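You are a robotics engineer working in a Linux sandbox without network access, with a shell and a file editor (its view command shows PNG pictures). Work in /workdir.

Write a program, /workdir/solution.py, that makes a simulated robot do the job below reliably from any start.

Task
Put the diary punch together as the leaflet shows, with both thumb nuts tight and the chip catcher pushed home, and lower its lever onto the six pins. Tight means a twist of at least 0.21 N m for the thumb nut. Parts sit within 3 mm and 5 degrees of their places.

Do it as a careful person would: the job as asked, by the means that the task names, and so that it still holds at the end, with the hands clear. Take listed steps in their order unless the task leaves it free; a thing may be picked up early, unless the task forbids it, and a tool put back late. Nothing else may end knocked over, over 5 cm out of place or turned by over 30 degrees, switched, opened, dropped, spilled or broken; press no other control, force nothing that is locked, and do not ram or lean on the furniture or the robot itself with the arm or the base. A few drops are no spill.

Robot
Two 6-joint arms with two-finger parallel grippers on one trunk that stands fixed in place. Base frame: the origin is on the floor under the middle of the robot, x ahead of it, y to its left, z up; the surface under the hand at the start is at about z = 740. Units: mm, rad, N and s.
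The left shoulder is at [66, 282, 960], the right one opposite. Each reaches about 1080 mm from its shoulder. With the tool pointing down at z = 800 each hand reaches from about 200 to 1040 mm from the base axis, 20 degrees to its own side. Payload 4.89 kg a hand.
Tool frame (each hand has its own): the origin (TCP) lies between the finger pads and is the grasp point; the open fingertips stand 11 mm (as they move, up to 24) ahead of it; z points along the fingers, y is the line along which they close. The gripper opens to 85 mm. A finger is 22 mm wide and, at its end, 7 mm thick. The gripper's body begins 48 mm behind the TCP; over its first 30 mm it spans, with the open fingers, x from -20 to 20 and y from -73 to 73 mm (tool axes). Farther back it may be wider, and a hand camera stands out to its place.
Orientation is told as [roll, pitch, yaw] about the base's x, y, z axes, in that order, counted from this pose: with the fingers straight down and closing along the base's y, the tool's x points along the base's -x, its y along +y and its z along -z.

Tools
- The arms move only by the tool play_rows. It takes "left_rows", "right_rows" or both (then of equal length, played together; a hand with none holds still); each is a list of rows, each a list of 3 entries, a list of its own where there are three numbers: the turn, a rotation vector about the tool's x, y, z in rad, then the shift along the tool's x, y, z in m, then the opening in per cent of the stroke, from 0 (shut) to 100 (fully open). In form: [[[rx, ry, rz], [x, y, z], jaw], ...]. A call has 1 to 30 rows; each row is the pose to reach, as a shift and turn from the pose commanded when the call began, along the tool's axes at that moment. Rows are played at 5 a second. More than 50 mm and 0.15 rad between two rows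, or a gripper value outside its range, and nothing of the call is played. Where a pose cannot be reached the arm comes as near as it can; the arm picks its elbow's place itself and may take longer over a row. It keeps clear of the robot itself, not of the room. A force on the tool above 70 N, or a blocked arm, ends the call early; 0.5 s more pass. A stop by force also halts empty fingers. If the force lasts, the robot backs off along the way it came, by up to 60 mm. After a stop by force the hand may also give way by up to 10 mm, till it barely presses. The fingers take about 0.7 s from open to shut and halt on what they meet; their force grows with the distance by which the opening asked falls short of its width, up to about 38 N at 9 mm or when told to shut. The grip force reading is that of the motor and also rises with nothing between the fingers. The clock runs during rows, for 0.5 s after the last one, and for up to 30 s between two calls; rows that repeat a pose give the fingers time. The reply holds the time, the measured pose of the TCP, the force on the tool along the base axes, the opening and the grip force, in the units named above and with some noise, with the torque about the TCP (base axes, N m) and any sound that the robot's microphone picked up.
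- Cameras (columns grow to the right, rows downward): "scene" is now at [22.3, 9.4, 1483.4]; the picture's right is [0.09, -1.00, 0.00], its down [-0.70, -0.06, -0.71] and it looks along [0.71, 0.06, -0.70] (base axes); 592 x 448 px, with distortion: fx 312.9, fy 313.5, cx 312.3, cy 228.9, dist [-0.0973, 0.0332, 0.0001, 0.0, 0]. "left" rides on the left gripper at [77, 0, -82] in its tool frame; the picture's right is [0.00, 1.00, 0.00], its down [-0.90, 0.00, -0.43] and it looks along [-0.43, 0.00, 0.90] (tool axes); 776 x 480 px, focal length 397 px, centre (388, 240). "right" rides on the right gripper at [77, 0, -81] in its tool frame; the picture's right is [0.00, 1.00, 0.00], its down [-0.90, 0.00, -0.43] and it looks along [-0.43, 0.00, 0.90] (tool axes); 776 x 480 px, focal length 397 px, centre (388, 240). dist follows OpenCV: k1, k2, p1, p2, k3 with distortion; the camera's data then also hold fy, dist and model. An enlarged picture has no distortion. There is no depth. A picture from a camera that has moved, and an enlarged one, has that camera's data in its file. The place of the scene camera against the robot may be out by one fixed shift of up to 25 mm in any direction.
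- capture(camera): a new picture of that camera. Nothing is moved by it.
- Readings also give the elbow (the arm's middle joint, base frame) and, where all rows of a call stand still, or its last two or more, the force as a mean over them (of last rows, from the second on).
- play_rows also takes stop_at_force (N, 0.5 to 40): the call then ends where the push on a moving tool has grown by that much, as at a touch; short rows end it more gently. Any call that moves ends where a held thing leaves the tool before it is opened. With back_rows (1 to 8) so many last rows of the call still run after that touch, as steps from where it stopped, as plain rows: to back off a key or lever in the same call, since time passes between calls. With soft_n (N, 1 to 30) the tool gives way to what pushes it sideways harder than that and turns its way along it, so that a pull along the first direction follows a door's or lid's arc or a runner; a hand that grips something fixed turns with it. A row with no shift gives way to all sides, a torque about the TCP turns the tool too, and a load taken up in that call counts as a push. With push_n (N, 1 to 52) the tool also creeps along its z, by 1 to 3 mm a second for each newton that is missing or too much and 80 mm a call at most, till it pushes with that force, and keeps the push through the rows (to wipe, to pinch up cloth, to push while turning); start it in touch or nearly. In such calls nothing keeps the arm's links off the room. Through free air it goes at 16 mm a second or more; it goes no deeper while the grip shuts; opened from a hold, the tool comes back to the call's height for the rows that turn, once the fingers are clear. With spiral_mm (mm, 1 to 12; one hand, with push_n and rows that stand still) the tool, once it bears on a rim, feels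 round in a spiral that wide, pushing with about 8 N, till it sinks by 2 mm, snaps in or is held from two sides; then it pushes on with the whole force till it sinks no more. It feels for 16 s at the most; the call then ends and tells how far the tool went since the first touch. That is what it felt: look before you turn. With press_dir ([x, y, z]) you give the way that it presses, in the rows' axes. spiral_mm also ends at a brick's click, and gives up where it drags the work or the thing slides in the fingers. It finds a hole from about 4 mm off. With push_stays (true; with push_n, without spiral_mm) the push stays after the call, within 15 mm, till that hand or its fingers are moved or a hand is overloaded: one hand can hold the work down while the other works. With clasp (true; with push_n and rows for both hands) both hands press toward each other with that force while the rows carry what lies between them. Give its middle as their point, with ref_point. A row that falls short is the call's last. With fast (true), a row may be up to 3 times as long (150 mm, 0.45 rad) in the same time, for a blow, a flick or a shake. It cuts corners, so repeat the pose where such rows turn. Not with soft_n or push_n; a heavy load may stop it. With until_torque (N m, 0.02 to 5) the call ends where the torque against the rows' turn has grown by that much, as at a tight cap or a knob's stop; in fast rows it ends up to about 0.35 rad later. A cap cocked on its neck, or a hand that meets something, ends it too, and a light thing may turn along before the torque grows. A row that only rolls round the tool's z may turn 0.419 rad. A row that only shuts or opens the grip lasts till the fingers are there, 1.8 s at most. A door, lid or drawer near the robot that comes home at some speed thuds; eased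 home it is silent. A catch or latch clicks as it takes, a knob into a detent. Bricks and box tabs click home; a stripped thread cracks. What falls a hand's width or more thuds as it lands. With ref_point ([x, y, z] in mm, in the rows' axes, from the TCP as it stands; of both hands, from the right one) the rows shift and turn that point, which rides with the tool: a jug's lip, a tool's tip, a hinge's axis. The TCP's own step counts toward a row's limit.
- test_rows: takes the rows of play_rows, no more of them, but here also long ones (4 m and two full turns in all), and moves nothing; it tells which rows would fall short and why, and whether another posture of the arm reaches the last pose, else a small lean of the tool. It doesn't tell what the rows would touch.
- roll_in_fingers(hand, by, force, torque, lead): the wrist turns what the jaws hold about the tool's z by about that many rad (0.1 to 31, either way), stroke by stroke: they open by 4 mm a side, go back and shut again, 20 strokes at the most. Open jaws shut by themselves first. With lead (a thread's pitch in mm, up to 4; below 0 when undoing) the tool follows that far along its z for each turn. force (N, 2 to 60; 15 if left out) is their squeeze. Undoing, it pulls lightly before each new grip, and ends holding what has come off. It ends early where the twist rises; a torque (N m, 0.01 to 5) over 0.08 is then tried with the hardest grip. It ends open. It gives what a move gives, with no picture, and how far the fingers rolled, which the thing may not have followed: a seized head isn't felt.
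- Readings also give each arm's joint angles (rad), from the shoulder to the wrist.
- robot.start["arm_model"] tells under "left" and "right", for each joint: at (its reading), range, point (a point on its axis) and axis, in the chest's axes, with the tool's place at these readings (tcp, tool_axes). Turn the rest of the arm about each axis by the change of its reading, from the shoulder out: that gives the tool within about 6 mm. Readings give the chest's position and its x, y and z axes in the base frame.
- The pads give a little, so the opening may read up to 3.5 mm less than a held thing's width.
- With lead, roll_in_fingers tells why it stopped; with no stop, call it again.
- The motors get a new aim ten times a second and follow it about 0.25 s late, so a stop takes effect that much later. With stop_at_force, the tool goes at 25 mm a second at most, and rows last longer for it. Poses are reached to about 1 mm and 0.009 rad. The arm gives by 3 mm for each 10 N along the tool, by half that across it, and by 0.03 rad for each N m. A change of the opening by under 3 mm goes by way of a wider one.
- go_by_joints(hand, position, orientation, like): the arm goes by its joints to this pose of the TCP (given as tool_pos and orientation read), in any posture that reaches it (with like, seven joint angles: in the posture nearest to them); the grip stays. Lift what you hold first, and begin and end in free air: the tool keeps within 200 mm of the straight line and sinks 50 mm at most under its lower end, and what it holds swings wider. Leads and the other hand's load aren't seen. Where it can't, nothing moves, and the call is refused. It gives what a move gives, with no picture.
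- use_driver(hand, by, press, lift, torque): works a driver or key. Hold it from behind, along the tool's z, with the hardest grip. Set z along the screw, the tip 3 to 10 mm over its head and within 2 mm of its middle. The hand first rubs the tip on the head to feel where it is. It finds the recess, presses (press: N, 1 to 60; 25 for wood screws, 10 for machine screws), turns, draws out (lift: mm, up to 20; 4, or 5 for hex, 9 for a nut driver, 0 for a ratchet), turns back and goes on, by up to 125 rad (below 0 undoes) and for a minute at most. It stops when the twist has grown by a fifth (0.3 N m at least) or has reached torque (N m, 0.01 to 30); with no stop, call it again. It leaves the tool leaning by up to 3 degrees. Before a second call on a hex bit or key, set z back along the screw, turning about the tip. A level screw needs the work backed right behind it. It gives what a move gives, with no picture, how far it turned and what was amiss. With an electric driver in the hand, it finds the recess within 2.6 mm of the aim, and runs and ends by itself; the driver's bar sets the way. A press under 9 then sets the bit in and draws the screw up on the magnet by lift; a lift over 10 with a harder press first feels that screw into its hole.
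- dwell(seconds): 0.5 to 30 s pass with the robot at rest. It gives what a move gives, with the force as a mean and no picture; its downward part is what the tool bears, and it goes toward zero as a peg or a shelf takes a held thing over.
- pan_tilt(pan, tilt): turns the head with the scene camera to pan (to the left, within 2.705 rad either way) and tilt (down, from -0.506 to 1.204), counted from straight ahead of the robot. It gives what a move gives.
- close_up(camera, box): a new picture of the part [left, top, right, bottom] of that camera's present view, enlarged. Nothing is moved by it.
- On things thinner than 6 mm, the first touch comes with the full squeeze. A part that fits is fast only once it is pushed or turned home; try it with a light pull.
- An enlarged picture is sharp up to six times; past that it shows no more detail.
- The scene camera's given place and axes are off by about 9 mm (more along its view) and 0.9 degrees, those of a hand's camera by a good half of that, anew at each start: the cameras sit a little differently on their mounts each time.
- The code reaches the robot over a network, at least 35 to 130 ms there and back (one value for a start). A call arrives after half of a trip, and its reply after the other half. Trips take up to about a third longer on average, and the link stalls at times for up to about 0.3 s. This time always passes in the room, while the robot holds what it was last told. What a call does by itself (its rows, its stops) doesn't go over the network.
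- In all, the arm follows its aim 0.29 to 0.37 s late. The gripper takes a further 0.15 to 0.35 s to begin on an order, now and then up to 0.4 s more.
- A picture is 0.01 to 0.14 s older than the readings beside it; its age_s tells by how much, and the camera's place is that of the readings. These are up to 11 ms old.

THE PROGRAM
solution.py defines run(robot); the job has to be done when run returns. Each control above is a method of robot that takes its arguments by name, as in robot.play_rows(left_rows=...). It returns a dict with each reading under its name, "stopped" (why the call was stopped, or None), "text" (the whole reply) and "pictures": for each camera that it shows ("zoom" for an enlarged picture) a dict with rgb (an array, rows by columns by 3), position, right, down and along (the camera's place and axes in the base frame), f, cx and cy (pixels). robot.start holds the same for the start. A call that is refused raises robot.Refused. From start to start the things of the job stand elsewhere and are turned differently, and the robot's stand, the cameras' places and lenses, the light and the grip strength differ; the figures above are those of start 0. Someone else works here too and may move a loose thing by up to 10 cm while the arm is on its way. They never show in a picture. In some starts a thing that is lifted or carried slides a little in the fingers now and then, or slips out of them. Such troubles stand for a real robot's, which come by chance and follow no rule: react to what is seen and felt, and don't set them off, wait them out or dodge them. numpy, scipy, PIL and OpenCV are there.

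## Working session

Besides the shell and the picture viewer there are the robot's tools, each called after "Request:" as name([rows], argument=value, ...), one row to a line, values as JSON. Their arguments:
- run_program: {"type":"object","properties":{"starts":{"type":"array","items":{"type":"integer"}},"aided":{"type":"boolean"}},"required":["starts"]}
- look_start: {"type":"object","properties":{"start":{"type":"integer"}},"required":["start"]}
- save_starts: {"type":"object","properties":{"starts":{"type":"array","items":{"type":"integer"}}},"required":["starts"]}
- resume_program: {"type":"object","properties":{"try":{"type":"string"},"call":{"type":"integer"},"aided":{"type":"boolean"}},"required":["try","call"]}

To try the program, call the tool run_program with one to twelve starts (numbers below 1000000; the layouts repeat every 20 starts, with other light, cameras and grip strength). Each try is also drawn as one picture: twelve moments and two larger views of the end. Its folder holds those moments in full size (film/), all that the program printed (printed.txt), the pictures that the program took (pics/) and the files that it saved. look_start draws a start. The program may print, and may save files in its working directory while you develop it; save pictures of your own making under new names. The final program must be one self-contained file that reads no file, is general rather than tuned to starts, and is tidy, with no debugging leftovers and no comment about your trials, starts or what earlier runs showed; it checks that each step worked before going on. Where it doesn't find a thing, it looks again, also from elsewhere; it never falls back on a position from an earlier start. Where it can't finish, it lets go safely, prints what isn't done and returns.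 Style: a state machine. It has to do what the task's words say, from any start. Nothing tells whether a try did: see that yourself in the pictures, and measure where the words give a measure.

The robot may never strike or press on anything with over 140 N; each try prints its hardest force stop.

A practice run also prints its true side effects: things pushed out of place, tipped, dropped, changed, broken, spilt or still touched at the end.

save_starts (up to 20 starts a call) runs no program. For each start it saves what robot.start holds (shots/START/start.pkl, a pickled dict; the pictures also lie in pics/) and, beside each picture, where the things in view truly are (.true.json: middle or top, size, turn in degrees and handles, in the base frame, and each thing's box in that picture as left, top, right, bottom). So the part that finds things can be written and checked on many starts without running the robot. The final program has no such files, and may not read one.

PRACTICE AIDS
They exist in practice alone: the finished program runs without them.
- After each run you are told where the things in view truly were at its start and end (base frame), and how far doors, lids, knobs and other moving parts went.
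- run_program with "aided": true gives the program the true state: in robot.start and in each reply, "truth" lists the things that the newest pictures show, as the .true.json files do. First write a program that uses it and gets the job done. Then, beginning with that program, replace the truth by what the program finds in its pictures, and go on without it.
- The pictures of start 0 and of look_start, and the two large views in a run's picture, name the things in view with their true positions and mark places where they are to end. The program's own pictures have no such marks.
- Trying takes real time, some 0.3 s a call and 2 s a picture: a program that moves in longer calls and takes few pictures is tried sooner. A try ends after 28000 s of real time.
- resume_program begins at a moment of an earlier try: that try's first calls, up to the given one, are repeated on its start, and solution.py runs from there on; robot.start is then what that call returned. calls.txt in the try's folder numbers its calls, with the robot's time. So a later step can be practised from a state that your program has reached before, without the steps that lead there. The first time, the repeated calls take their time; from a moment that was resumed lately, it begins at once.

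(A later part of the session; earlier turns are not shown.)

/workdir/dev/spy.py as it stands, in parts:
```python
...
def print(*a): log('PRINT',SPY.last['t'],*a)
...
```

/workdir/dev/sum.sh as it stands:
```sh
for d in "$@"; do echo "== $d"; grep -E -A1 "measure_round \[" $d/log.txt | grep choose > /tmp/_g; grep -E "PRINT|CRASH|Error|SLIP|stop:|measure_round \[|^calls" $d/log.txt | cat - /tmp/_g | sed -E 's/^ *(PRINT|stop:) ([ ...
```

Request:
run_program(starts=[44,45,46,47,48,49,50,51,52,53,54,55], aided=true)

```text
start 44: the program ran to its end; ended at 751 s after 371 calls; force stops 0; side effects: none; picture: runs/029_start44/film.png
truly, at the start (base frame, mm): chip catcher middle [677.0, 234.0, 750.0], turned -93.0 degrees; die plate middle [890.0, 290.0, 756.0], turned -90.0 degrees; pin guide middle [817.0, 302.0, 750.0], turned -78.0 degrees; punch pin middle [810.0, -130.0, 768.0], turned -90.0 degrees; punch pin middle [810.0, -170.0, 768.0], turned -90.0 degrees; punch pin middle [810.0, -210.0, 768.0], turned -90.0 degrees; punch pin middle [860.0, -130.0, 768.0], turned -90.0 degrees; punch pin middle [860.0, -170.0, 768.0], turned -90.0 degrees; punch pin middle [860.0, -210.0, 768.0], turned -90.0 degrees; thumb nut middle [622.0, -110.0, 749.0], turned -83.0 degrees; thumb nut middle [662.0, -170.0, 749.0], turned -123.0 degrees
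truly, at the end (base frame, mm): chip catcher middle [796.0, 48.0, 756.0], turned -90.0 degrees; die plate middle [815.0, 50.0, 780.0], turned -90.0 degrees; pin guide middle [816.0, 50.0, 795.0], turned -90.0 degrees; punch pin middle [816.0, 97.0, 812.0], turned -88.0 degrees; punch pin middle [816.0, 59.0, 812.0], turned -90.0 degrees; punch pin middle [816.0, 21.0, 812.0], turned -90.0 degrees; punch pin middle [815.0, 78.0, 812.0], turned -90.0 degrees; punch pin middle [815.0, 40.0, 812.0], turned -90.0 degrees; punch pin middle [815.0, 2.0, 812.0], turned -99.0 degrees; thumb nut middle [815.0, -28.0, 814.0], turned -115.0 degrees; thumb nut middle [815.0, 128.0, 814.0], turned -155.0 degrees
truly, parts that move: diary punch lever turns from 0 (shut) to 125 (open) degrees: 125 at the start, -0 to 125 on the way, -0 at the end

start 45: the program ran to its end; ended at 780 s after 382 calls; force stops 0; side effects: none; picture: runs/029_start45/film.png
truly, at the start (base frame, mm): chip catcher middle [677.0, 245.0, 750.0], turned -86.0 degrees; die plate middle [890.0, 290.0, 756.0], turned -90.0 degrees; pin guide middle [808.0, 337.0, 750.0], turned -86.0 degrees; punch pin middle [810.0, -130.0, 768.0], turned -90.0 degrees; punch pin middle [810.0, -170.0, 768.0], turned -90.0 degrees; punch pin middle [810.0, -210.0, 768.0], turned -90.0 degrees; punch pin middle [860.0, -130.0, 768.0], turned -90.0 degrees; punch pin middle [860.0, -170.0, 768.0], turned -90.0 degrees; punch pin middle [860.0, -210.0, 768.0], turned -90.0 degrees; thumb nut middle [644.0, -25.0, 749.0], turned -123.0 degrees; thumb nut middle [646.0, -184.0, 749.0], turned -97.0 degrees; diary punch lever middle [940.0, 50.0, 927.0], turned to 125.0 degrees (shut 0.0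, open 125.0)
truly, at the end (base frame, mm): chip catcher middle [796.0, 49.0, 756.0], turned -90.0 degrees; die plate middle [815.0, 49.0, 780.0], turned -90.0 degrees; pin guide middle [815.0, 49.0, 795.0], turned -90.0 degrees; punch pin middle [815.0, 97.0, 812.0], turned -89.0 degrees; punch pin middle [814.0, 59.0, 812.0], turned -81.0 degrees; punch pin middle [814.0, 21.0, 812.0], turned -90.0 degrees; punch pin middle [815.0, 78.0, 812.0], turned -90.0 degrees; punch pin middle [815.0, 40.0, 812.0], turned -97.0 degrees; punch pin middle [815.0, 2.0, 812.0], turned -90.0 degrees; thumb nut middle [815.0, -28.0, 814.0], turned -154.0 degrees; thumb nut middle [815.0, 128.0, 814.0], turned -127.0 degrees
truly, parts that move: diary punch lever turns from 0 (shut) to 125 (open) degrees: 125 at the start, -0 to 125 on the way, -0 at the end

start 46: the program ran to its end; ended at 795 s after 382 calls; force stops 0; side effects: none; picture: runs/029_start46/film.png
truly, at the start (base frame, mm): chip catcher middle [649.0, 267.0, 750.0], turned -110.0 degrees; die plate middle [890.0, 290.0, 756.0], turned -90.0 degrees; pin guide middle [788.0, 288.0, 750.0], turned -97.0 degrees; punch pin middle [810.0, -130.0, 768.0], turned -90.0 degrees; punch pin middle [810.0, -170.0, 768.0], turned -90.0 degrees; punch pin middle [810.0, -210.0, 768.0], turned -90.0 degrees; punch pin middle [860.0, -130.0, 768.0], turned -90.0 degrees; punch pin middle [860.0, -170.0, 768.0], turned -90.0 degrees; punch pin middle [860.0, -210.0, 768.0], turned -90.0 degrees; thumb nut middle [643.0, -83.0, 749.0], turned -129.0 degrees; thumb nut middle [613.0, -175.0, 749.0], turned -60.0 degrees; diary punch lever middle [940.0, 50.0, 927.0], turned to 125.0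 degrees (shut 0.0, open 125.0)
truly, at the end (base frame, mm): chip catcher middle [796.0, 50.0, 756.0], turned -90.0 degrees; die plate middle [814.0, 49.0, 780.0], turned -90.0 degrees; pin guide middle [815.0, 49.0, 795.0], turned -90.0 degrees; punch pin middle [815.0, 97.0, 812.0], turned -90.0 degrees; punch pin middle [814.0, 59.0, 812.0], turned -90.0 degrees; punch pin middle [815.0, 21.0, 812.0], turned -90.0 degrees; punch pin middle [814.0, 78.0, 812.0], turned -90.0 degrees; punch pin middle [814.0, 40.0, 812.0], turned -90.0 degrees; punch pin middle [815.0, 2.0, 812.0], turned -91.0 degrees; thumb nut middle [815.0, -28.0, 814.0], turned -156.0 degrees; thumb nut middle [815.0, 128.0, 814.0], turned -89.0 degrees
truly, parts that move: diary punch lever turns from 0 (shut) to 125 (open) degrees: 125 at the start, -0 to 125 on the way, -0 at the end

start 47: the program ran to its end; ended at 951 s after 433 calls; force stops 0; side effects: none; picture: runs/029_start47/film.png
truly, at the start (base frame, mm): chip catcher middle [685.0, 265.0, 750.0], turned -97.0 degrees; die plate middle [889.0, 293.0, 756.0], turned -89.0 degrees; pin guide middle [805.0, 272.0, 750.0], turned -71.0 degrees; punch pin middle [810.0, -130.0, 768.0], turned -90.0 degrees; punch pin middle [810.0, -170.0, 768.0], turned -90.0 degrees; punch pin middle [810.0, -210.0, 768.0], turned -90.0 degrees; punch pin middle [860.0, -130.0, 768.0], turned -90.0 degrees; punch pin middle [860.0, -170.0, 768.0], turned -90.0 degrees; punch pin middle [860.0, -210.0, 768.0], turned -90.0 degrees; thumb nut middle [670.0, -145.0, 749.0], turned -68.0 degrees; thumb nut middle [702.0, -218.0, 749.0], turned -102.0 degrees; diary punch lever middle [940.0, 50.0, 927.0],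 turned to 125.0 degrees (shut 0.0, open 125.0)
truly, at the end (base frame, mm): chip catcher middle [796.0, 49.0, 756.0], turned -90.0 degrees; die plate middle [815.0, 50.0, 780.0], turned -90.0 degrees; pin guide middle [815.0, 49.0, 795.0], turned -90.0 degrees; punch pin middle [815.0, 97.0, 812.0], turned -89.0 degrees; punch pin middle [816.0, 58.0, 812.0], turned -90.0 degrees; punch pin middle [815.0, 40.0, 812.0], turned -91.0 degrees; punch pin middle [815.0, 77.0, 812.0], turned -81.0 degrees; punch pin middle [815.0, 2.0, 812.0], turned -44.0 degrees; punch pin middle [815.0, 21.0, 812.0], turned -90.0 degrees; thumb nut middle [815.0, 128.0, 814.0], turned -109.0 degrees; thumb nut middle [815.0, -28.0, 814.0], turned -127.0 degrees
truly, parts that move: diary punch lever turns from 0 (shut) to 125 (open) degrees: 125 at the start, -0 to 125 on the way, -0 at the end
solution.py:1640: RuntimeWarning: invalid value encountered in arccos
  wrap(Bench,'choose_grasp',lambda r,b,p,f,g:(r[0].name,'yaw %.2f %.2f'%(tool_yaw(r[1]@r[2].tool),tool_yaw(g@r[2].tool)),'lean %.2f'%np.arccos(-(r[1]@r[2].tool)[2,2]),'w',r[2].width,'cost %.1f'%r[2].cost,'reach %.0f %.0f'%(r[0].spare_reach(b.raised(r[1]@r[2].tool)),r[0].spare_reach(b.raised(g@r[2].tool)))))

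start 48: the program ran to its end; ended at 821 s after 394 calls; force stops 0; side effects: none; picture: runs/029_start48/film.png
truly, at the start (base frame, mm): chip catcher middle [693.0, 308.0, 750.0], turned -106.0 degrees; die plate middle [890.0, 290.0, 756.0], turned -90.0 degrees; pin guide middle [803.0, 306.0, 750.0], turned -100.0 degrees; punch pin middle [810.0, -130.0, 768.0], turned -90.0 degrees; punch pin middle [810.0, -170.0, 768.0], turned -90.0 degrees; punch pin middle [810.0, -210.0, 768.0], turned -90.0 degrees; punch pin middle [860.0, -130.0, 768.0], turned -90.0 degrees; punch pin middle [860.0, -170.0, 768.0], turned -90.0 degrees; punch pin middle [860.0, -210.0, 768.0], turned -90.0 degrees; thumb nut middle [606.0, -51.0, 749.0], turned -111.0 degrees; thumb nut middle [714.0, -186.0, 749.0], turned -58.0 degrees; diary punch lever middle [940.0, 50.0, 927.0], turned to 125.0 degrees (shut 0.0, open 125.0)
truly, at the end (base frame, mm): chip catcher middle [796.0, 49.0, 756.0], turned -90.0 degrees; die plate middle [816.0, 49.0, 780.0], turned -90.0 degrees; pin guide middle [815.0, 50.0, 795.0], turned -90.0 degrees; punch pin middle [815.0, 98.0, 812.0], turned -90.0 degrees; punch pin middle [815.0, 60.0, 812.0], turned -83.0 degrees; punch pin middle [815.0, 22.0, 812.0], turned -90.0 degrees; punch pin middle [815.0, 79.0, 812.0], turned -90.0 degrees; punch pin middle [815.0, 40.0, 812.0], turned -94.0 degrees; punch pin middle [815.0, 3.0, 812.0], turned -90.0 degrees; thumb nut middle [815.0, 128.0, 814.0], turned -140.0 degrees; thumb nut middle [815.0, -28.0, 814.0], turned -83.0 degrees
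truly, parts that move: diary punch lever turns from 0 (shut) to 125 (open) degrees: 125 at the start, -0 to 125 on the way, -0 at the end

start 49: the program ran to its end; ended at 727 s after 368 calls; force stops 0; side effects: none; picture: runs/029_start49/film.png
truly, at the start (base frame, mm): chip catcher middle [699.0, 251.0, 750.0], turned -86.0 degrees; die plate middle [890.0, 290.0, 756.0], turned -90.0 degrees; pin guide middle [815.0, 317.0, 750.0], turned -97.0 degrees; punch pin middle [810.0, -130.0, 768.0], turned -90.0 degrees; punch pin middle [810.0, -170.0, 768.0], turned -90.0 degrees; punch pin middle [810.0, -210.0, 768.0], turned -90.0 degrees; punch pin middle [860.0, -130.0, 768.0], turned -90.0 degrees; punch pin middle [860.0, -170.0, 768.0], turned -90.0 degrees; punch pin middle [860.0, -210.0, 768.0], turned -90.0 degrees; thumb nut middle [634.0, -5.0, 749.0], turned -83.0 degrees; thumb nut middle [739.0, -261.0, 749.0], turned -59.0 degrees
truly, at the end (base frame, mm): chip catcher middle [796.0, 50.0, 756.0], turned -90.0 degrees; die plate middle [815.0, 49.0, 780.0], turned -90.0 degrees; pin guide middle [815.0, 50.0, 795.0], turned -90.0 degrees; punch pin middle [815.0, 98.0, 812.0], turned -90.0 degrees; punch pin middle [815.0, 60.0, 812.0], turned -91.0 degrees; punch pin middle [815.0, 22.0, 812.0], turned -91.0 degrees; punch pin middle [815.0, 79.0, 812.0], turned -90.0 degrees; punch pin middle [815.0, 41.0, 812.0], turned -91.0 degrees; punch pin middle [815.0, 3.0, 812.0], turned -91.0 degrees; thumb nut middle [815.0, -28.0, 814.0], turned -109.0 degrees; thumb nut middle [815.0, 128.0, 814.0], turned -88.0 degrees
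truly, parts that move: diary punch lever turns from 0 (shut) to 125 (open) degrees: 125 at the start, -0 to 125 on the way, -0 at the end

start 50: the program ran to its end; ended at 737 s after 362 calls; force stops 0; side effects: none; picture: runs/029_start50/film.png
truly, at the start (base frame, mm): chip catcher middle [676.0, 263.0, 750.0], turned -111.0 degrees; die plate middle [890.0, 290.0, 756.0], turned -90.0 degrees; pin guide middle [829.0, 329.0, 750.0], turned -89.0 degrees; punch pin middle [810.0, -130.0, 768.0], turned -90.0 degrees; punch pin middle [810.0, -170.0, 768.0], turned -90.0 degrees; punch pin middle [810.0, -210.0, 768.0], turned -90.0 degrees; punch pin middle [860.0, -130.0, 768.0], turned -90.0 degrees; punch pin middle [860.0, -170.0, 768.0], turned -90.0 degrees; punch pin middle [860.0, -210.0, 768.0], turned -90.0 degrees; thumb nut middle [672.0, -106.0, 749.0], turned -85.0 degrees; thumb nut middle [744.0, -232.0, 749.0], turned -86.0 degrees; diary punch lever middle [940.0, 50.0, 927.0], turned to 125.0 degrees (shut 0.0, open 125.0)
truly, at the end (base frame, mm): chip catcher middle [796.0, 50.0, 756.0], turned -90.0 degrees; die plate middle [815.0, 50.0, 780.0], turned -90.0 degrees; pin guide middle [815.0, 50.0, 795.0], turned -90.0 degrees; punch pin middle [815.0, 97.0, 812.0], turned -90.0 degrees; punch pin middle [815.0, 59.0, 812.0], turned -90.0 degrees; punch pin middle [815.0, 21.0, 812.0], turned -90.0 degrees; punch pin middle [816.0, 78.0, 812.0], turned -90.0 degrees; punch pin middle [815.0, 40.0, 812.0], turned -90.0 degrees; punch pin middle [815.0, 2.0, 812.0], turned -90.0 degrees; thumb nut middle [815.0, -28.0, 814.0], turned -120.0 degrees; thumb nut middle [815.0, 128.0, 814.0], turned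 -111.0 degrees
truly, parts that move: diary punch lever turns from 0 (shut) to 125 (open) degrees: 125 at the start, -0 to 125 on the way, -0 at the end

start 51: the program ran to its end; ended at 367 s after 144 calls; force stops 0; side effects: none; picture: runs/029_start51/film.png
truly, at the start (base frame, mm): chip catcher middle [677.0, 279.0, 750.0], turned -107.0 degrees; die plate middle [890.0, 290.0, 756.0], turned -90.0 degrees; pin guide middle [791.0, 279.0, 750.0], turned -102.0 degrees; punch pin middle [810.0, -130.0, 768.0], turned -90.0 degrees; punch pin middle [810.0, -170.0, 768.0], turned -90.0 degrees; punch pin middle [810.0, -210.0, 768.0], turned -90.0 degrees; punch pin middle [860.0, -130.0, 768.0], turned -90.0 degrees; punch pin middle [860.0, -170.0, 768.0], turned -90.0 degrees; punch pin middle [860.0, -210.0, 768.0], turned -90.0 degrees; thumb nut middle [764.0, -197.0, 749.0], turned -119.0 degrees; thumb nut middle [711.0, -225.0, 749.0], turned -103.0 degrees; diary punch lever middle [940.0, 50.0, 927.0], turned to 125.0 degrees (shut 0.0, open 125.0)
truly, at the end (base frame, mm): chip catcher middle [637.0, 295.0, 784.0], turned -101.0 degrees; die plate middle [890.0, 290.0, 756.0], turned -90.0 degrees; pin guide middle [791.0, 279.0, 750.0], turned -102.0 degrees; punch pin middle [810.0, -130.0, 768.0], turned -90.0 degrees; punch pin middle [810.0, -170.0, 768.0], turned -90.0 degrees; punch pin middle [810.0, -210.0, 768.0], turned -90.0 degrees; punch pin middle [860.0, -130.0, 768.0], turned -90.0 degrees; punch pin middle [860.0, -170.0, 768.0], turned -90.0 degrees; punch pin middle [860.0, -210.0, 768.0], turned -90.0 degrees; thumb nut middle [764.0, -197.0, 749.0], turned -119.0 degrees; thumb nut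 middle [711.0, -225.0, 749.0], turned -103.0 degrees
truly, parts that move: diary punch lever turns from 0 (shut) to 125 (open) degrees: 125 at the start, 125 to 125 on the way, 125 at the end

start 52: the program ran to its end; ended at 806 s after 380 calls; force stops 0; side effects: none; picture: runs/029_start52/film.png
truly, at the start (base frame, mm): chip catcher middle [682.0, 266.0, 750.0], turned -69.0 degrees; die plate middle [890.0, 290.0, 756.0], turned -90.0 degrees; pin guide middle [804.0, 332.0, 750.0], turned -79.0 degrees; punch pin middle [810.0, -130.0, 768.0], turned -90.0 degrees; punch pin middle [810.0, -170.0, 768.0], turned -90.0 degrees; punch pin middle [810.0, -210.0, 768.0], turned -90.0 degrees; punch pin middle [860.0, -130.0, 768.0], turned -90.0 degrees; punch pin middle [860.0, -170.0, 768.0], turned -90.0 degrees; punch pin middle [860.0, -210.0, 768.0], turned -90.0 degrees; thumb nut middle [770.0, -146.0, 749.0], turned -89.0 degrees; thumb nut middle [767.0, -214.0, 749.0], turned -127.0 degrees; diary punch lever middle [940.0, 50.0, 927.0], turned to 125.0 degrees (shut 0.0, open 125.0)
truly, at the end (base frame, mm): chip catcher middle [796.0, 49.0, 756.0], turned -90.0 degrees; die plate middle [815.0, 49.0, 780.0], turned -90.0 degrees; pin guide middle [814.0, 49.0, 795.0], turned -90.0 degrees; punch pin middle [815.0, 97.0, 812.0], turned -90.0 degrees; punch pin middle [814.0, 59.0, 812.0], turned -84.0 degrees; punch pin middle [814.0, 20.0, 812.0], turned -88.0 degrees; punch pin middle [814.0, 77.0, 812.0], turned -89.0 degrees; punch pin middle [815.0, 40.0, 812.0], turned -90.0 degrees; punch pin middle [815.0, 1.0, 812.0], turned -87.0 degrees; thumb nut middle [815.0, -28.0, 814.0], turned -87.0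 degrees; thumb nut middle [815.0, 128.0, 814.0], turned -127.0 degrees
truly, parts that move: diary punch lever turns from 0 (shut) to 125 (open) degrees: 125 at the start, -0 to 125 on the way, -0 at the end

start 53: the program ran to its end; ended at 750 s after 376 calls; force stops 0; side effects: none; picture: runs/029_start53/film.png
truly, at the start (base frame, mm): chip catcher middle [688.0, 305.0, 750.0], turned -111.0 degrees; die plate middle [890.0, 290.0, 756.0], turned -90.0 degrees; pin guide middle [827.0, 330.0, 750.0], turned -91.0 degrees; punch pin middle [810.0, -130.0, 768.0], turned -90.0 degrees; punch pin middle [810.0, -170.0, 768.0], turned -90.0 degrees; punch pin middle [810.0, -210.0, 768.0], turned -90.0 degrees; punch pin middle [860.0, -130.0, 768.0], turned -90.0 degrees; punch pin middle [860.0, -170.0, 768.0], turned -90.0 degrees; punch pin middle [860.0, -210.0, 768.0], turned -90.0 degrees; thumb nut middle [770.0, -160.0, 749.0], turned -84.0 degrees; thumb nut middle [727.0, -216.0, 749.0], turned -88.0 degrees; diary punch lever middle [940.0, 50.0, 927.0], turned to 125.0 degrees (shut 0.0, open 125.0)
truly, at the end (base frame, mm): chip catcher middle [796.0, 50.0, 756.0], turned -90.0 degrees; die plate middle [815.0, 50.0, 780.0], turned -90.0 degrees; pin guide middle [816.0, 49.0, 795.0], turned -90.0 degrees; punch pin middle [815.0, 97.0, 812.0], turned -90.0 degrees; punch pin middle [815.0, 59.0, 812.0], turned -90.0 degrees; punch pin middle [815.0, 21.0, 812.0], turned -81.0 degrees; punch pin middle [815.0, 78.0, 812.0], turned -89.0 degrees; punch pin middle [815.0, 40.0, 812.0], turned -90.0 degrees; punch pin middle [816.0, 2.0, 812.0], turned -91.0 degrees; thumb nut middle [815.0, -28.0, 814.0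], turned -81.0 degrees; thumb nut middle [815.0, 128.0, 814.0], turned -112.0 degrees
truly, parts that move: diary punch lever turns from 0 (shut) to 125 (open) degrees: 125 at the start, -0 to 125 on the way, -0 at the end

start 54: the program ran to its end; ended at 756 s after 372 calls; force stops 0; side effects: none; picture: runs/029_start54/film.png
truly, at the start (base frame, mm): chip catcher middle [646.0, 281.0, 750.0], turned -86.0 degrees; die plate middle [893.0, 294.0, 756.0], turned -90.0 degrees; pin guide middle [815.0, 296.0, 750.0], turned -98.0 degrees; punch pin middle [810.0, -130.0, 768.0], turned -90.0 degrees; punch pin middle [810.0, -170.0, 768.0], turned -90.0 degrees; punch pin middle [810.0, -210.0, 768.0], turned -90.0 degrees; punch pin middle [860.0, -130.0, 768.0], turned -90.0 degrees; punch pin middle [860.0, -170.0, 768.0], turned -90.0 degrees; punch pin middle [860.0, -210.0, 768.0], turned -90.0 degrees; thumb nut middle [647.0, -142.0, 749.0], turned -72.0 degrees; thumb nut middle [733.0, -248.0, 749.0], turned -86.0 degrees
truly, at the end (base frame, mm): chip catcher middle [796.0, 50.0, 756.0], turned -90.0 degrees; die plate middle [815.0, 50.0, 780.0], turned -90.0 degrees; pin guide middle [815.0, 50.0, 795.0], turned -90.0 degrees; punch pin middle [815.0, 97.0, 812.0], turned -91.0 degrees; punch pin middle [815.0, 59.0, 812.0], turned -90.0 degrees; punch pin middle [815.0, 21.0, 812.0], turned -90.0 degrees; punch pin middle [815.0, 78.0, 812.0], turned -91.0 degrees; punch pin middle [815.0, 40.0, 812.0], turned -90.0 degrees; punch pin middle [815.0, 2.0, 812.0], turned -88.0 degrees; thumb nut middle [815.0, -28.0, 814.0], turned -107.0 degrees; thumb nut middle [815.0, 128.0, 814.0], turned -117.0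 degrees
truly, parts that move: diary punch lever turns from 0 (shut) to 125 (open) degrees: 125 at the start, -0 to 125 on the way, -0 at the end
solution.py:1640: RuntimeWarning: invalid value encountered in arccos
  wrap(Bench,'choose_grasp',lambda r,b,p,f,g:(r[0].name,'yaw %.2f %.2f'%(tool_yaw(r[1]@r[2].tool),tool_yaw(g@r[2].tool)),'lean %.2f'%np.arccos(-(r[1]@r[2].tool)[2,2]),'w',r[2].width,'cost %.1f'%r[2].cost,'reach %.0f %.0f'%(r[0].spare_reach(b.raised(r[1]@r[2].tool)),r[0].spare_reach(b.raised(g@r[2].tool)))))

start 55: the program ran to its end; ended at 752 s after 362 calls; force stops 0; side effects: none; picture: runs/029_start55/film.png
truly, at the start (base frame, mm): chip catcher middle [661.0, 275.0, 750.0], turned -105.0 degrees; die plate middle [890.0, 290.0, 756.0], turned -90.0 degrees; pin guide middle [786.0, 311.0, 750.0], turned -81.0 degrees; punch pin middle [810.0, -130.0, 768.0], turned -90.0 degrees; punch pin middle [810.0, -170.0, 768.0], turned -90.0 degrees; punch pin middle [810.0, -210.0, 768.0], turned -90.0 degrees; punch pin middle [860.0, -130.0, 768.0], turned -90.0 degrees; punch pin middle [860.0, -170.0, 768.0], turned -90.0 degrees; punch pin middle [860.0, -210.0, 768.0], turned -90.0 degrees; thumb nut middle [631.0, -61.0, 749.0], turned -80.0 degrees; thumb nut middle [677.0, -143.0, 749.0], turned -78.0 degrees; diary punch lever middle [940.0, 50.0, 927.0], turned to 125.0 degrees (shut 0.0, open 125.0)
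truly, at the end (base frame, mm): chip catcher middle [796.0, 50.0, 756.0], turned -90.0 degrees; die plate middle [815.0, 50.0, 780.0], turned -90.0 degrees; pin guide middle [815.0, 50.0, 795.0], turned -90.0 degrees; punch pin middle [816.0, 97.0, 812.0], turned -90.0 degrees; punch pin middle [815.0, 59.0, 812.0], turned -90.0 degrees; punch pin middle [815.0, 21.0, 812.0], turned -90.0 degrees; punch pin middle [815.0, 78.0, 812.0], turned -90.0 degrees; punch pin middle [815.0, 40.0, 812.0], turned -90.0 degrees; punch pin middle [815.0, 2.0, 812.0], turned -91.0 degrees; thumb nut middle [815.0, -28.0, 814.0], turned -109.0 degrees; thumb nut middle [815.0, 128.0, 814.0], turned -115.0 degrees
truly, parts that move: diary punch lever turns from 0 (shut) to 125 (open) degrees: 125 at the start, -0 to 125 on the way, -0 at the end
```

```bash
cd /workdir && for d in runs/029_start*; do cp -r $d data/; done; sh dev/sum.sh data/029_start* | cut -c1-200; head -90 data/029_start51/log.txt | cut -c1-230
```

```text
== data/029_start44
calls 371 cpu 24.856374687
550.9 stop:  2 (right hand): it sank and bears again, or is held from two sides
750.9 PRINT The punch is together and its lever is down.
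== data/029_start45
calls 382 cpu 26.441585787999998
120.1 PRINT the part slipped out of the fingers.
120.1 SLIP [889.6, 290.0, 817.3] 0.1 5
779.9 PRINT The punch is together and its lever is down.
== data/029_start46
calls 382 cpu 24.876550918
571.1 stop:  2 (right hand): it sank and bears again, or is held from two sides
602.8 stop:  2 (right hand): it sank and bears again, or is held from two sides
669.8 stop:  2 (right hand): it sank and bears again, or is held from two sides
733.0 stop:  2 (right hand): it sank and bears again, or is held from two sides
794.7 PRINT The punch is together and its lever is down.
== data/029_start47
calls 433 cpu 71.111251763
147.4 PRINT the part slipped out of the fingers.
147.4 SLIP [805.4, 273.8, 809.8] 0.0 5
209.9 PRINT the part slipped out of the fingers.
209.9 SLIP [693.2, -117.7, 912.5] 0.0 17
396.1 grasp right yaw 0.50 0.50 lean 0.30 w 27.0 cost 0.0 reach 315 52
396.1 meas (([ 667.6, -145.4, 748.8]), [0.0, 0.0, 1.0]) 
693.1 stop:  2 (right hand): it sank and bears again, or is held from two sides
711.0 PRINT the part slipped out of the fingers.
711.0 SLIP [789.6, -21.6, 908.5] 0.0 18
773.6 stop:  2 (right hand): it sank and bears again, or is held from two sides
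793.4 grasp right yaw -1.62 -2.36 lean 0.01 w 47.0 cost 20.0 reach 72 209
793.4 meas (([819.9, -98.8, 745.8]), [-0.99, 0.15, 0.01]) 
852.8 grasp right yaw 2.25 1.57 lean 0.92 w 12 cost 0.0 reach 285 114
852.8 meas (([ 705.4, -204.8, 745.2]), [-0.63, 0.78, 0.04]) 
890.2 stop:  2 (right hand): it sank and bears again, or is held from two sides
950.8 PRINT The punch is together and its lever is down.
== data/029_start48
calls 394 cpu 44.626660757
77.3 PRINT the chip catcher is no longer where it was seen.
231.8 SLIP [815.3, -29.0, 834.5] 26.0 9
371.5 grasp right yaw 0.50 0.50 lean 0.30 w 27.0 cost 0.0 reach 322 52
371.5 meas (([606. , -50.8, 748.8]), [0.0, 0.0, 1.0]) 
471.6 SLIP [814.4, 125.7, 834.6] 25.9 9
728.0 stop:  2 (right hand): it sank and bears again, or is held from two sides
761.0 stop:  2 (right hand): it sank and bears again, or is held from two sides
821.5 PRINT The punch is together and its lever is down.
== data/029_start49
calls 368 cpu 23.944907394999998
72.2 PRINT the chip catcher is no longer where it was seen.
726.9 PRINT The punch is together and its lever is down.
== data/029_start50
calls 362 cpu 24.796683336
572.8 stop:  2 (right hand): it sank and bears again, or is held from two sides
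737.3 PRINT The punch is together and its lever is down.
== data/029_start51
calls 144 cpu 78.650826479
84.9 PRINT the part slipped out of the fingers.
84.9 SLIP [636.5, 247.1, 909.2] 0.0 24
136.0 PRINT no loose chip catcher is to be seen.
192.0 PRINT no loose chip catcher is to be seen.
247.8 PRINT no loose chip catcher is to be seen.
303.7 PRINT no loose chip catcher is to be seen.
359.1 PRINT no loose chip catcher is to be seen.
366.7 PRINT Not done: push the chip catcher home; lay the die plate on; lay the pin guide on; set the thumb nu
== data/029_start52
calls 380 cpu 25.012826389999997
171.1 stop:  2 (left hand): it sank and bears again, or is held from two sides
546.4 stop:  2 (right hand): it sank and bears again, or is held from two sides
579.1 stop:  2 (right hand): it sank and bears again, or is held from two sides
805.6 PRINT The punch is together and its lever is down.
== data/029_start53
calls 376 cpu 24.719591578000003
663.9 stop:  2 (right hand): it sank and bears again, or is held from two sides
749.5 PRINT The punch is together and its lever is down.
== data/029_start54
calls 372 cpu 25.086386385
694.4 stop:  2 (right hand): it sank and bears again, or is held from two sides
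756.1 PRINT The punch is together and its lever is down.
== data/029_start55
calls 362 cpu 25.396197763
74.5 PRINT the chip catcher is no longer where it was seen.
751.9 PRINT The punch is together and its lever is down.
 pic 0 call 3 t 6.5 FIND_PUNCH  scene
 pic 1 call 5 t 12.1 FIND_PUNCH calibrate right
 pic 2 call 7 t 16.3 FIND_PUNCH calibrate right
 pic 3 call 9 t 20.8 FIND_PUNCH calibrate right
 pic 4 call 11 t 24.7 FIND_PUNCH calibrate right
   24.7 calibrate right [815.1  49.8 740. ] 0.0581665204081818
 pic 5 call 13 t 28.9 FIND_PUNCH overview right
    see thumb nut 1 [ 710.7 -225.1  740. ] d [ 0.4  0.1 -0. ] 0.4 sup [1.0, 0.75] err [-0.3 -0.1 -0. ] tilt 0
    see thumb nut 1 [ 764.8 -197.4  740. ] d [-0.6 -0.2  0. ] 0.0 sup [0.97, 0.88] err [ 0.8 -0.4  0. ] tilt 0
    see pin 1 [ 810.5 -170.6  745. ] d [-0.1 -0.4 -0. ] 0.0 sup [0.81, 1.0] err [ 0.5 -0.6 -0. ] tilt 0
    see pin 1 [ 810.  -210.3  745. ] d [-0.5  0.4 -0. ] 0.1 sup [0.69, 1.0] err [ 0.  -0.3 -0. ] tilt 0
    see pin 1 [ 810.4 -130.4  745. ] d [-0.2  0.1  0. ] 0.1 sup [0.69, 1.0] err [ 0.4 -0.4  0. ] tilt 0
    see pin 1 [ 860.3 -210.5  745. ] d [0.2 0.2 0. ] 0.0 sup [0.69, 1.0] err [ 0.3 -0.5  0. ] tilt 0
    see pin 1 [ 860.2 -170.5  745. ] d [ 0.1 -0.2  0. ] 0.1 sup [0.69, 1.0] err [ 0.2 -0.5  0. ] tilt 0
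    see pin 1 [ 860.1 -130.3  745. ] d [0.  0.2 0. ] 0.0 sup [0.62, 0.94] err [ 0.1 -0.3  0. ] tilt 0
    see pin 1 [821.2 -18.5 745. ] d [-0.6  0.2 -0. ] 0.0 sup [0.41, 0.62] err [ 11.2 111.5  -0. ] tilt 0
 pic 6 call 16 t 47.9 FIND_PUNCH calibrate left
 pic 7 call 18 t 52.1 FIND_PUNCH calibrate left
 pic 8 call 20 t 56.6 FIND_PUNCH calibrate left
 pic 9 call 22 t 60.5 FIND_PUNCH calibrate left
   60.5 calibrate left [814.9  49.5 740.1] -0.25708893222892354
 pic 10 call 24 t 64.7 FIND_PUNCH overview left
    see chip catcher 1 [687.4 275.5 740.2] d [ 0.4 -0.1  0. ] 1.8 sup [1.0] err [-0.2 -0.2  0.2] tilt 0
    see die plate 1 [791.1 278.2 752.2] d [ 0.2 -0.1  0. ] 0.1 sup [1.0, 1.0] err [-98.9 -11.8   0.2] tilt 0
    see die plate 1 [890.3 289.  752.2] d [-0.6  0.7  0.1] 0.2 sup [1.0, 0.98] err [ 0.3 -1.   0.2] tilt 0
    see pin guide 1 [791.3 278.2 740.3] d [ 0.4 -0.1  0.2] 0.1 sup [1.0, 1.0] err [ 0.3 -0.8  0.3] tilt 0
    see pin guide 1 [890.8 289.1 740.2] d [-0.1  0.7  0.1] 0.2 sup [0.87, 0.97] err [99.8 10.1  0.2] tilt 0
   64.7 choose_grasp left yaw -0.29 -0.00 lean 0.30 w 18 cost 0.0 reach 384 184
 pic 11 call 26 t 74.5 CATCHER sight_again left
    see chip catcher 1 [687.  275.6 740.3] d [-0.4  0.   0.2] 0.1 sup [0.91] err [-0.6 -0.2  0.3] tilt 0
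 pic 12 call 29 t 78.6 CATCHER sight_again left
    see chip catcher 1 [687.3 275.4 740. ] d [ 0.4 -0.2 -0.4] 0.2 sup [0.73] err [-0.2 -0.4 -0. ] tilt 0
   80.6 take chip catcher w 17.9 38.3
   SLIP ['carry', 'travel', 'move', 'play'] 82.3 [634.7, 291.2, 810.2] 17.9 -> 84.9 [636.5, 247.1, 909.2] 0.0 24
   stop: 84.9 stopped in row 10 (left hand): the held thing left the tool; the commanded pose is now the measured one
PRINT 84.9 Setback in "push the chip catcher home": the part slipped out of the fingers.
 pic 13 call 36 t 91.7 CATCHER overview left
 pic 14 call 38 t 95.2 CATCHER overview left
 pic 15 call 40 t 100.1 CATCHER overview left
 pic 16 call 42 t 105.1 CATCHER overview left
 pic 17 call 44 t 110.5 CATCHER overview left
 pic 18 call 46 t 116.2 CATCHER overview left
 pic 19 call 49 t 126.3 CATCHER overview right
 pic 20 call 51 t 131.0 CATCHER overview right
 pic 21 call 53 t 136.0 CATCHER overview right
PRINT 136.0 Setback in "push the chip catcher home": no loose chip catcher is to be seen.
 pic 22 call 58 t 146.8 CATCHER overview left
 pic 23 call 60 t 150.7 CATCHER overview left
 pic 24 call 62 t 155.6 CATCHER overview left
 pic 25 call 64 t 160.5 CATCHER overview left
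 pic 26 call 66 t 166.3 CATCHER overview left
 pic 27 call 68 t 172.0 CATCHER overview left
 pic 28 call 71 t 182.3 CATCHER overview right
 pic 29 call 73 t 186.9 CATCHER overview right
 pic 30 call 75 t 192.0 CATCHER overview right
PRINT 192.0 Setback in "push the chip catcher home": no loose chip catcher is to be seen.
 pic 31 call 80 t 202.9 CATCHER overview left
 pic 32 call 82 t 206.9 CATCHER overview left
 pic 33 call 84 t 211.6 CATCHER overview left
 pic 34 call 86 t 216.8 CATCHER overview left
 pic 35 call 88 t 222.6 CATCHER overview left
 pic 36 call 90 t 228.1 CATCHER overview left
 pic 37 call 93 t 238.1 CATCHER overview right
 pic 38 call 95 t 242.8 CATCHER overview right
 pic 39 call 97 t 247.8 CATCHER overview right
PRINT 247.8 Setback in "push the chip catcher home": no loose chip catcher is to be seen.
 pic 40 call 102 t 258.7 CATCHER overview left
 pic 41 call 104 t 262.7 CATCHER overview left
 pic 42 call 106 t 267.5 CATCHER overview left
 pic 43 call 108 t 272.6 CATCHER overview left
 pic 44 call 110 t 278.1 CATCHER overview left
 pic 45 call 112 t 283.8 CATCHER overview left
 pic 46 call 115 t 294.1 CATCHER overview right
 pic 47 call 117 t 298.7 CATCHER overview right
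 pic 48 call 119 t 303.7 CATCHER overview right
PRINT 303.7 Setback in "push the chip catcher home": no loose chip catcher is to be seen.
 pic 49 call 124 t 314.5 CATCHER overview left
 pic 50 call 126 t 318.6 CATCHER overview left
 pic 51 call 128 t 323.2 CATCHER overview left
 pic 52 call 130 t 328.2 CATCHER overview left
 pic 53 call 132 t 333.8 CATCHER overview left
 pic 54 call 134 t 339.5 CATCHER overview left
 pic 55 call 137 t 349.7 CATCHER overview right
 pic 56 call 139 t 354.2 CATCHER overview right
 pic 57 call 141 t 359.1 CATCHER overview right
PRINT 359.1 Setback in "push the chip catcher home": no loose chip catcher is to be seen.
PRINT 366.7 Not done: push the chip catcher home; lay the die plate on; lay the pin guide on; set the thumb nuts on the studs; tighten the thumb nuts; put the pins in; look the punch over; lower the lever.
calls 144 cpu 78.650826479
```

View /workdir/runs/029_start51/film.png

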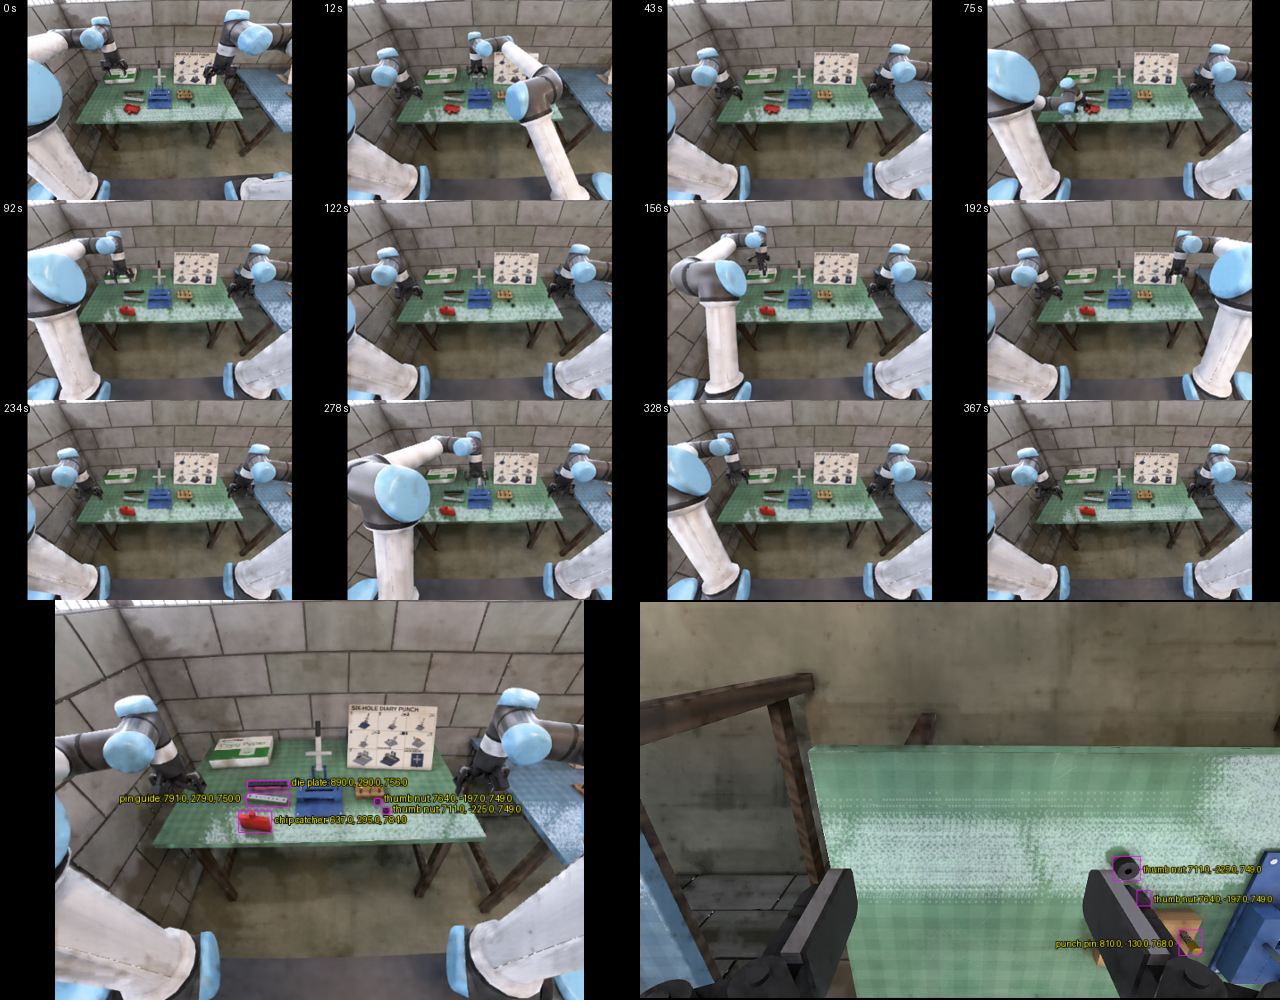

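```bash
cd /workdir && grep -H -A3 "SLIP" data/0*/log.txt | grep -E "SLIP|PRINT" | grep -v run_nut_down | grep -v "028_\|026_\|025_\|024_\|023_\|022_" | sed -E 's/data\///; s/\/log.txt//; s/the part slipped out of the fingers//' | cut -c1-200; cat dev/load.py; cat dev/t_pin.py; cat dev/mont.py
```

```text
021_start23:   SLIP ['carry', 'travel', 'move', 'play'] 621.9 [861.1, -177.1, 840.3] 12.1 -> 625.2 [790.9, -21.1, 909.8] 0.0 18
021_start23-PRINT 625.2 Setback in "put the pins in": .
021_start26:   SLIP ['carry', 'travel', 'move', 'play'] 539.5 [860.4, -135.0, 840.1] 11.9 -> 541.7 [808.9, -93.0, 911.0] 0.1 18
021_start26-PRINT 541.7 Setback in "put the pins in": .
021_start26:   SLIP ['carry', 'travel', 'move', 'play'] 646.9 [810.4, -216.6, 842.9] 12.1 -> 649.2 [801.2, -141.9, 910.8] 0.0 19
021_start26-PRINT 649.2 Setback in "put the pins in": .
027_start32:   SLIP ['carry', 'travel', 'move', 'play'] 140.1 [805.0, 331.1, 808.7] 30.0 -> 142.4 [802.5, 310.0, 908.9] 0.0 23
027_start32-PRINT 142.4 Setback in "lay the pin guide on": .
027_start33-PRINT 502.1 Setback in "tighten the thumb nuts": .
027_start34:   SLIP ['put_in', 'carry', 'move', 'play'] 107.5 [893.3, 294.6, 777.4] 30.0 -> 109.6 [894.4, 294.7, 816.8] 0.2 5
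027_start34-PRINT 109.6 Setback in "lay the die plate on": .
027_start35-PRINT 235.0 Setback in "tighten the thumb nuts": .
027_start36-PRINT 423.7 Setback in "tighten the thumb nuts": .
029_start45:   SLIP ['put_in', 'carry', 'move', 'play'] 118.0 [890.1, 289.9, 777.1] 29.9 -> 120.1 [889.6, 290.0, 817.3] 0.1 5
029_start45-PRINT 120.1 Setback in "lay the die plate on": .
029_start47:   SLIP ['put_in', 'carry', 'move', 'play'] 145.1 [806.3, 272.7, 769.9] 30.2 -> 147.4 [805.4, 273.8, 809.8] 0.0 5
029_start47-PRINT 147.4 Setback in "lay the pin guide on": .
029_start47:   SLIP ['carry', 'travel', 'move', 'play'] 207.6 [662.6, -146.8, 810.6] 27.6 -> 209.9 [693.2, -117.7, 912.5] 0.0 17
029_start47-PRINT 209.9 Setback in "set the thumb nuts on the studs": .
029_start47:   SLIP ['carry', 'travel', 'move', 'play'] 707.8 [860.7, -177.0, 842.7] 12.1 -> 711.0 [789.6, -21.6, 908.5] 0.0 18
029_start47-PRINT 711.0 Setback in "put the pins in": .
029_start51:   SLIP ['carry', 'travel', 'move', 'play'] 82.3 [634.7, 291.2, 810.2] 17.9 -> 84.9 [636.5, 247.1, 909.2] 0.0 24
029_start51-PRINT 84.9 Setback in "push the chip catcher home": .
import pickle,glob,os,sys,json,time,numpy as np
from PIL import Image
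sys.path.insert(0,'/workdir/dev')
from mont import mont
for f in sorted(glob.glob('/workdir/src/[a-g]_*.py')):
    _s=open(f).read().replace("    return Sighting(thing, frame_at(state), support","    measure.debug = matches, misses(state), strengths; return Sighting(thing, frame_at(state), support")
    exec(compile(_s,f,'exec'))
def wrapped(a): return (a+np.pi)%(2*np.pi)-np.pi
np.set_printoptions(suppress=True,precision=2,linewidth=160)
class FakeArm:
    def __init__(s,name,read,mount):
        s.name=name; s.mount=mount
        r,p,y=read[name+'_orientation']; s.tool=pose(read[name+'_tool_pos'],tool_axes(p,y,r)); s.width=read[name+'_width']
def shots(run,tags=None,mounts=None):
    d=run if os.path.isdir(run) else glob.glob('/workdir/data/*'+run+'*')[0]
    meta=pickle.load(open(d+'/meta.pkl','rb'))
    files=[f for f in sorted(glob.glob(d+'/pics/*.png'),key=lambda f:int(os.path.basename(f).split('_')[0])) if not os.path.basename(f).startswith('000_')]
    if mounts is None and os.path.exists(d+'/mounts.pkl'): mounts=pickle.load(open(d+'/mounts.pkl','rb'))
    out=[]
    if not mounts:
        mounts={}
        for m in meta:
            if m['cam']!='scene' and m['cam'] not in mounts: mounts[m['cam']]=inverse(FakeArm(m['cam'],m['read'],0).tool)@given_pose(m['pic'])
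    for i,(m,f) in enumerate(zip(meta,files)):
        if tags and not any(m['tag'].startswith(t) for t in tags): continue
        p=dict(m['pic']); p['rgb']=np.array(Image.open(f).convert('RGB'))
        arm=None if m['cam']=='scene' else FakeArm(m['cam'],m['read'],m['mount'] if 'mount' in m else mounts[m['cam']])
        v=View(p,arm); v.tag=m['tag']; v.truth=m['truth']; v.arm=arm; v.cam=m['cam']; v.i=i; v.run=os.path.basename(d); v.picture=p
        out.append(v)
    return out
RUNS=sorted(glob.glob('/workdir/data/*'))
def u8(a): return np.clip(a,0,255).astype(np.uint8)
def show(ims,cols,scale=1,out='/tmp/m.png'): mont([np.ascontiguousarray(u8(i)[...,::-1]) for i in ims],cols,out,scale)
P0=upright([815,50,740],0)
def draw(v,thing,frame,im=None,col=(255,0,255)):
    im=u8(v.rgb).copy() if im is None else im
    for solids,_ in thing.outlines:
        p,n=trace(v,frame,solids)
        for q in v.pixels(place(frame,p)): cv2.circle(im,(int(round(q[0])),int(round(q[1]))),0,col,-1)
    return im
def resid(v,k=2,box=None):
    im=cv2.resize(u8(v.rgb),None,fx=k,fy=k,interpolation=cv2.INTER_CUBIC)
    ms,miss,st=measure.debug; i=0
    for view,scale,points,normals,edges in ms:
        m=miss[i:i+len(points)]; i+=len(points)
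        if view is not v: continue
        for e,n,d in zip(edges,normals,m):
            a=(e+n*d*scale+0.5)*k-0.5; b=a-n*d*10*k
            cv2.line(im,tuple(int(round(x)) for x in a),tuple(int(round(x)) for x in b),(255,255,0) if d<0 else (255,0,255),1)
    return im
NAMES={'chip catcher':'CATCHER','die plate':'DIE','pin guide':'GUIDE','thumb nut':'NUT','punch pin':'PIN'}
def truths(v,name):
    out=[]
    for t in v.truth:
        if t['name']!=name: continue
        T=upright([*t['centre'][:2],t['foot_top_z'][0]],np.radians(t['yaw']+90) if name not in('thumb nut','punch pin') else 0)
        if 'catch' in name:
            T=T@pose([11,0,0])
        out.append(T)
    return out
def axis_hit(v,z=740):
    r=v.camera[:3,2]; return v.eye+r*(z-v.eye[2])/r[2]
def crop(im,v,pt,r=60,size=240):
    c=v.pixels(pt); k=size/(2*r*v.scale(pt)); M=np.array([[k,0,size/2-k*c[0]],[0,k,size/2-k*c[1]]]); return cv2.warpAffine(im,M,(size,size),flags=cv2.INTER_LINEAR)
exec(open('/workdir/dev/load.py').read())
def pin_frame(h,a): return tilted(PIN,h,a)
def pin_pose(vs,n): return round_pose(vs,LYING_PIN,n)
def true_pin(t):
    c=np.array(t['centre']); y=np.radians(t['yaw']-90); k=np.radians(t['tilt'])
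    a=np.array([np.cos(y)*np.sin(k),np.sin(y)*np.sin(k),np.cos(k)])
    c=c+[0,0,0.4]
    return pin_frame(c+a*(PIN.level-23.5),a) if t['tilt']>5 else pose(c-23.5*Z)
def true_pins(v): return [true_pin(t) for t in v.truth if t['name']=='punch pin']
def triples(runs):
    for r in runs:
        vs=shots(r,['STRAY_PIN measure_','STRAY_NUT measure_'])
        for i in range(0,len(vs)-2,3): yield vs[i:i+3]
def flip(F): return pin_frame(place(F,6*Z)+[0,0,35*F[2,2]],F[:3,2]*(-1,-1,1))
def real_pins(vs):
    out=[]
    for F in true_pins(vs[1]):
        if F[2,2]<0.9:
            F=max([F,flip(F)],key=lambda G:sum(yellowness(v.colours([place(G,41*Z)])[0]) for v in vs))
        out.append(F)
    return out
def check(vs,F):
    t0=time.time(); near=place(F,41*Z)+np.random.normal(0,5,3); near[2]=740
    others=[place(G,cylinder(6.5,(35,48))) for G in real_pins(vs) if gap(F,G)[0]>3 and 14<np.linalg.norm((place(G,41*Z)-near)[:2])<60 and min(np.linalg.norm(v.pixels(place(G,41*Z))-v.pixels(place(F,41*Z)))/v.scale(near) for v in vs)>16]
    vs=[v.without(others) for v in vs]
    G=pin_pose(vs,near)
    if G is None: return '%s %s None'%(vs[0].run,place(F,23.5*Z))
    s=measure(vs,LYING_PIN,G,(.1,.1,.1,0,0,0),1)
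    return '%s %s %s head err %s axis err %s sup %s %.1fs'%(vs[0].run,place(F,23.5*Z).round(),F[2,2].round(2),place(G,41*Z)-place(F,41*Z),G[:3,2]-F[:3,2],np.round(s.support,2),time.time()-t0)
def cases(runs):
    for vs in triples(runs):
        for F in real_pins(vs):
            if all(v.shows(v.pixels(place(F,[0*Z,50*Z]))[None]).all() for v in vs): yield vs,F
import pickle,sys,cv2,numpy as np
def mont(ims,cols,out,scale=1):
    ims=list(ims)
    h=max(i.shape[0] for i in ims); w=max(i.shape[1] for i in ims)
    ims=[cv2.copyMakeBorder(i,0,h-i.shape[0],0,w-i.shape[1],0) for i in ims]
    while len(ims)%cols: ims.append(ims[0]*0)
    m=np.vstack([np.hstack(ims[i:i+cols]) for i in range(0,len(ims),cols)])
    if scale!=1: m=cv2.resize(m,None,fx=scale,fy=scale,interpolation=cv2.INTER_AREA)
    cv2.imwrite(out,m)
```

```bash
cd /workdir && ls data/029_start51 data/029_start51/pics | head -30; python3 - <<'PY'
import cv2,glob,numpy as np
fs=sorted(glob.glob('data/029_start51/pics/*.png'))
print(len(fs),fs[10:16])
ims=[cv2.imread(f) for f in (fs[10],fs[12],fs[13],fs[14])]
ims=[cv2.resize(i,(776,480)) for i in ims]
cv2.imwrite('/tmp/m.png',np.vstack([np.hstack(ims[:2]),np.hstack(ims[2:])]))
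PY
```

```text
data/029_start51:
calls.txt
film
film.png
log.txt
meta.pkl
pics
printed.txt
solution.py

data/029_start51/pics:
000_left.json
000_left.png
000_right.json
000_right.png
000_scene.json
000_scene.png
004_scene.json
004_scene.png
007_right.json
007_right.png
009_right.json
009_right.png
012_right.json
012_right.png
014_right.json
014_right.png
017_right.json
017_right.png
021_left.json
61 ['data/029_start51/pics/024_left.png', 'data/029_start51/pics/026_left.png', 'data/029_start51/pics/029_left.png', 'data/029_start51/pics/031_left.png', 'data/029_start51/pics/034_zoom.png', 'data/029_start51/pics/037_zoom.png']
```

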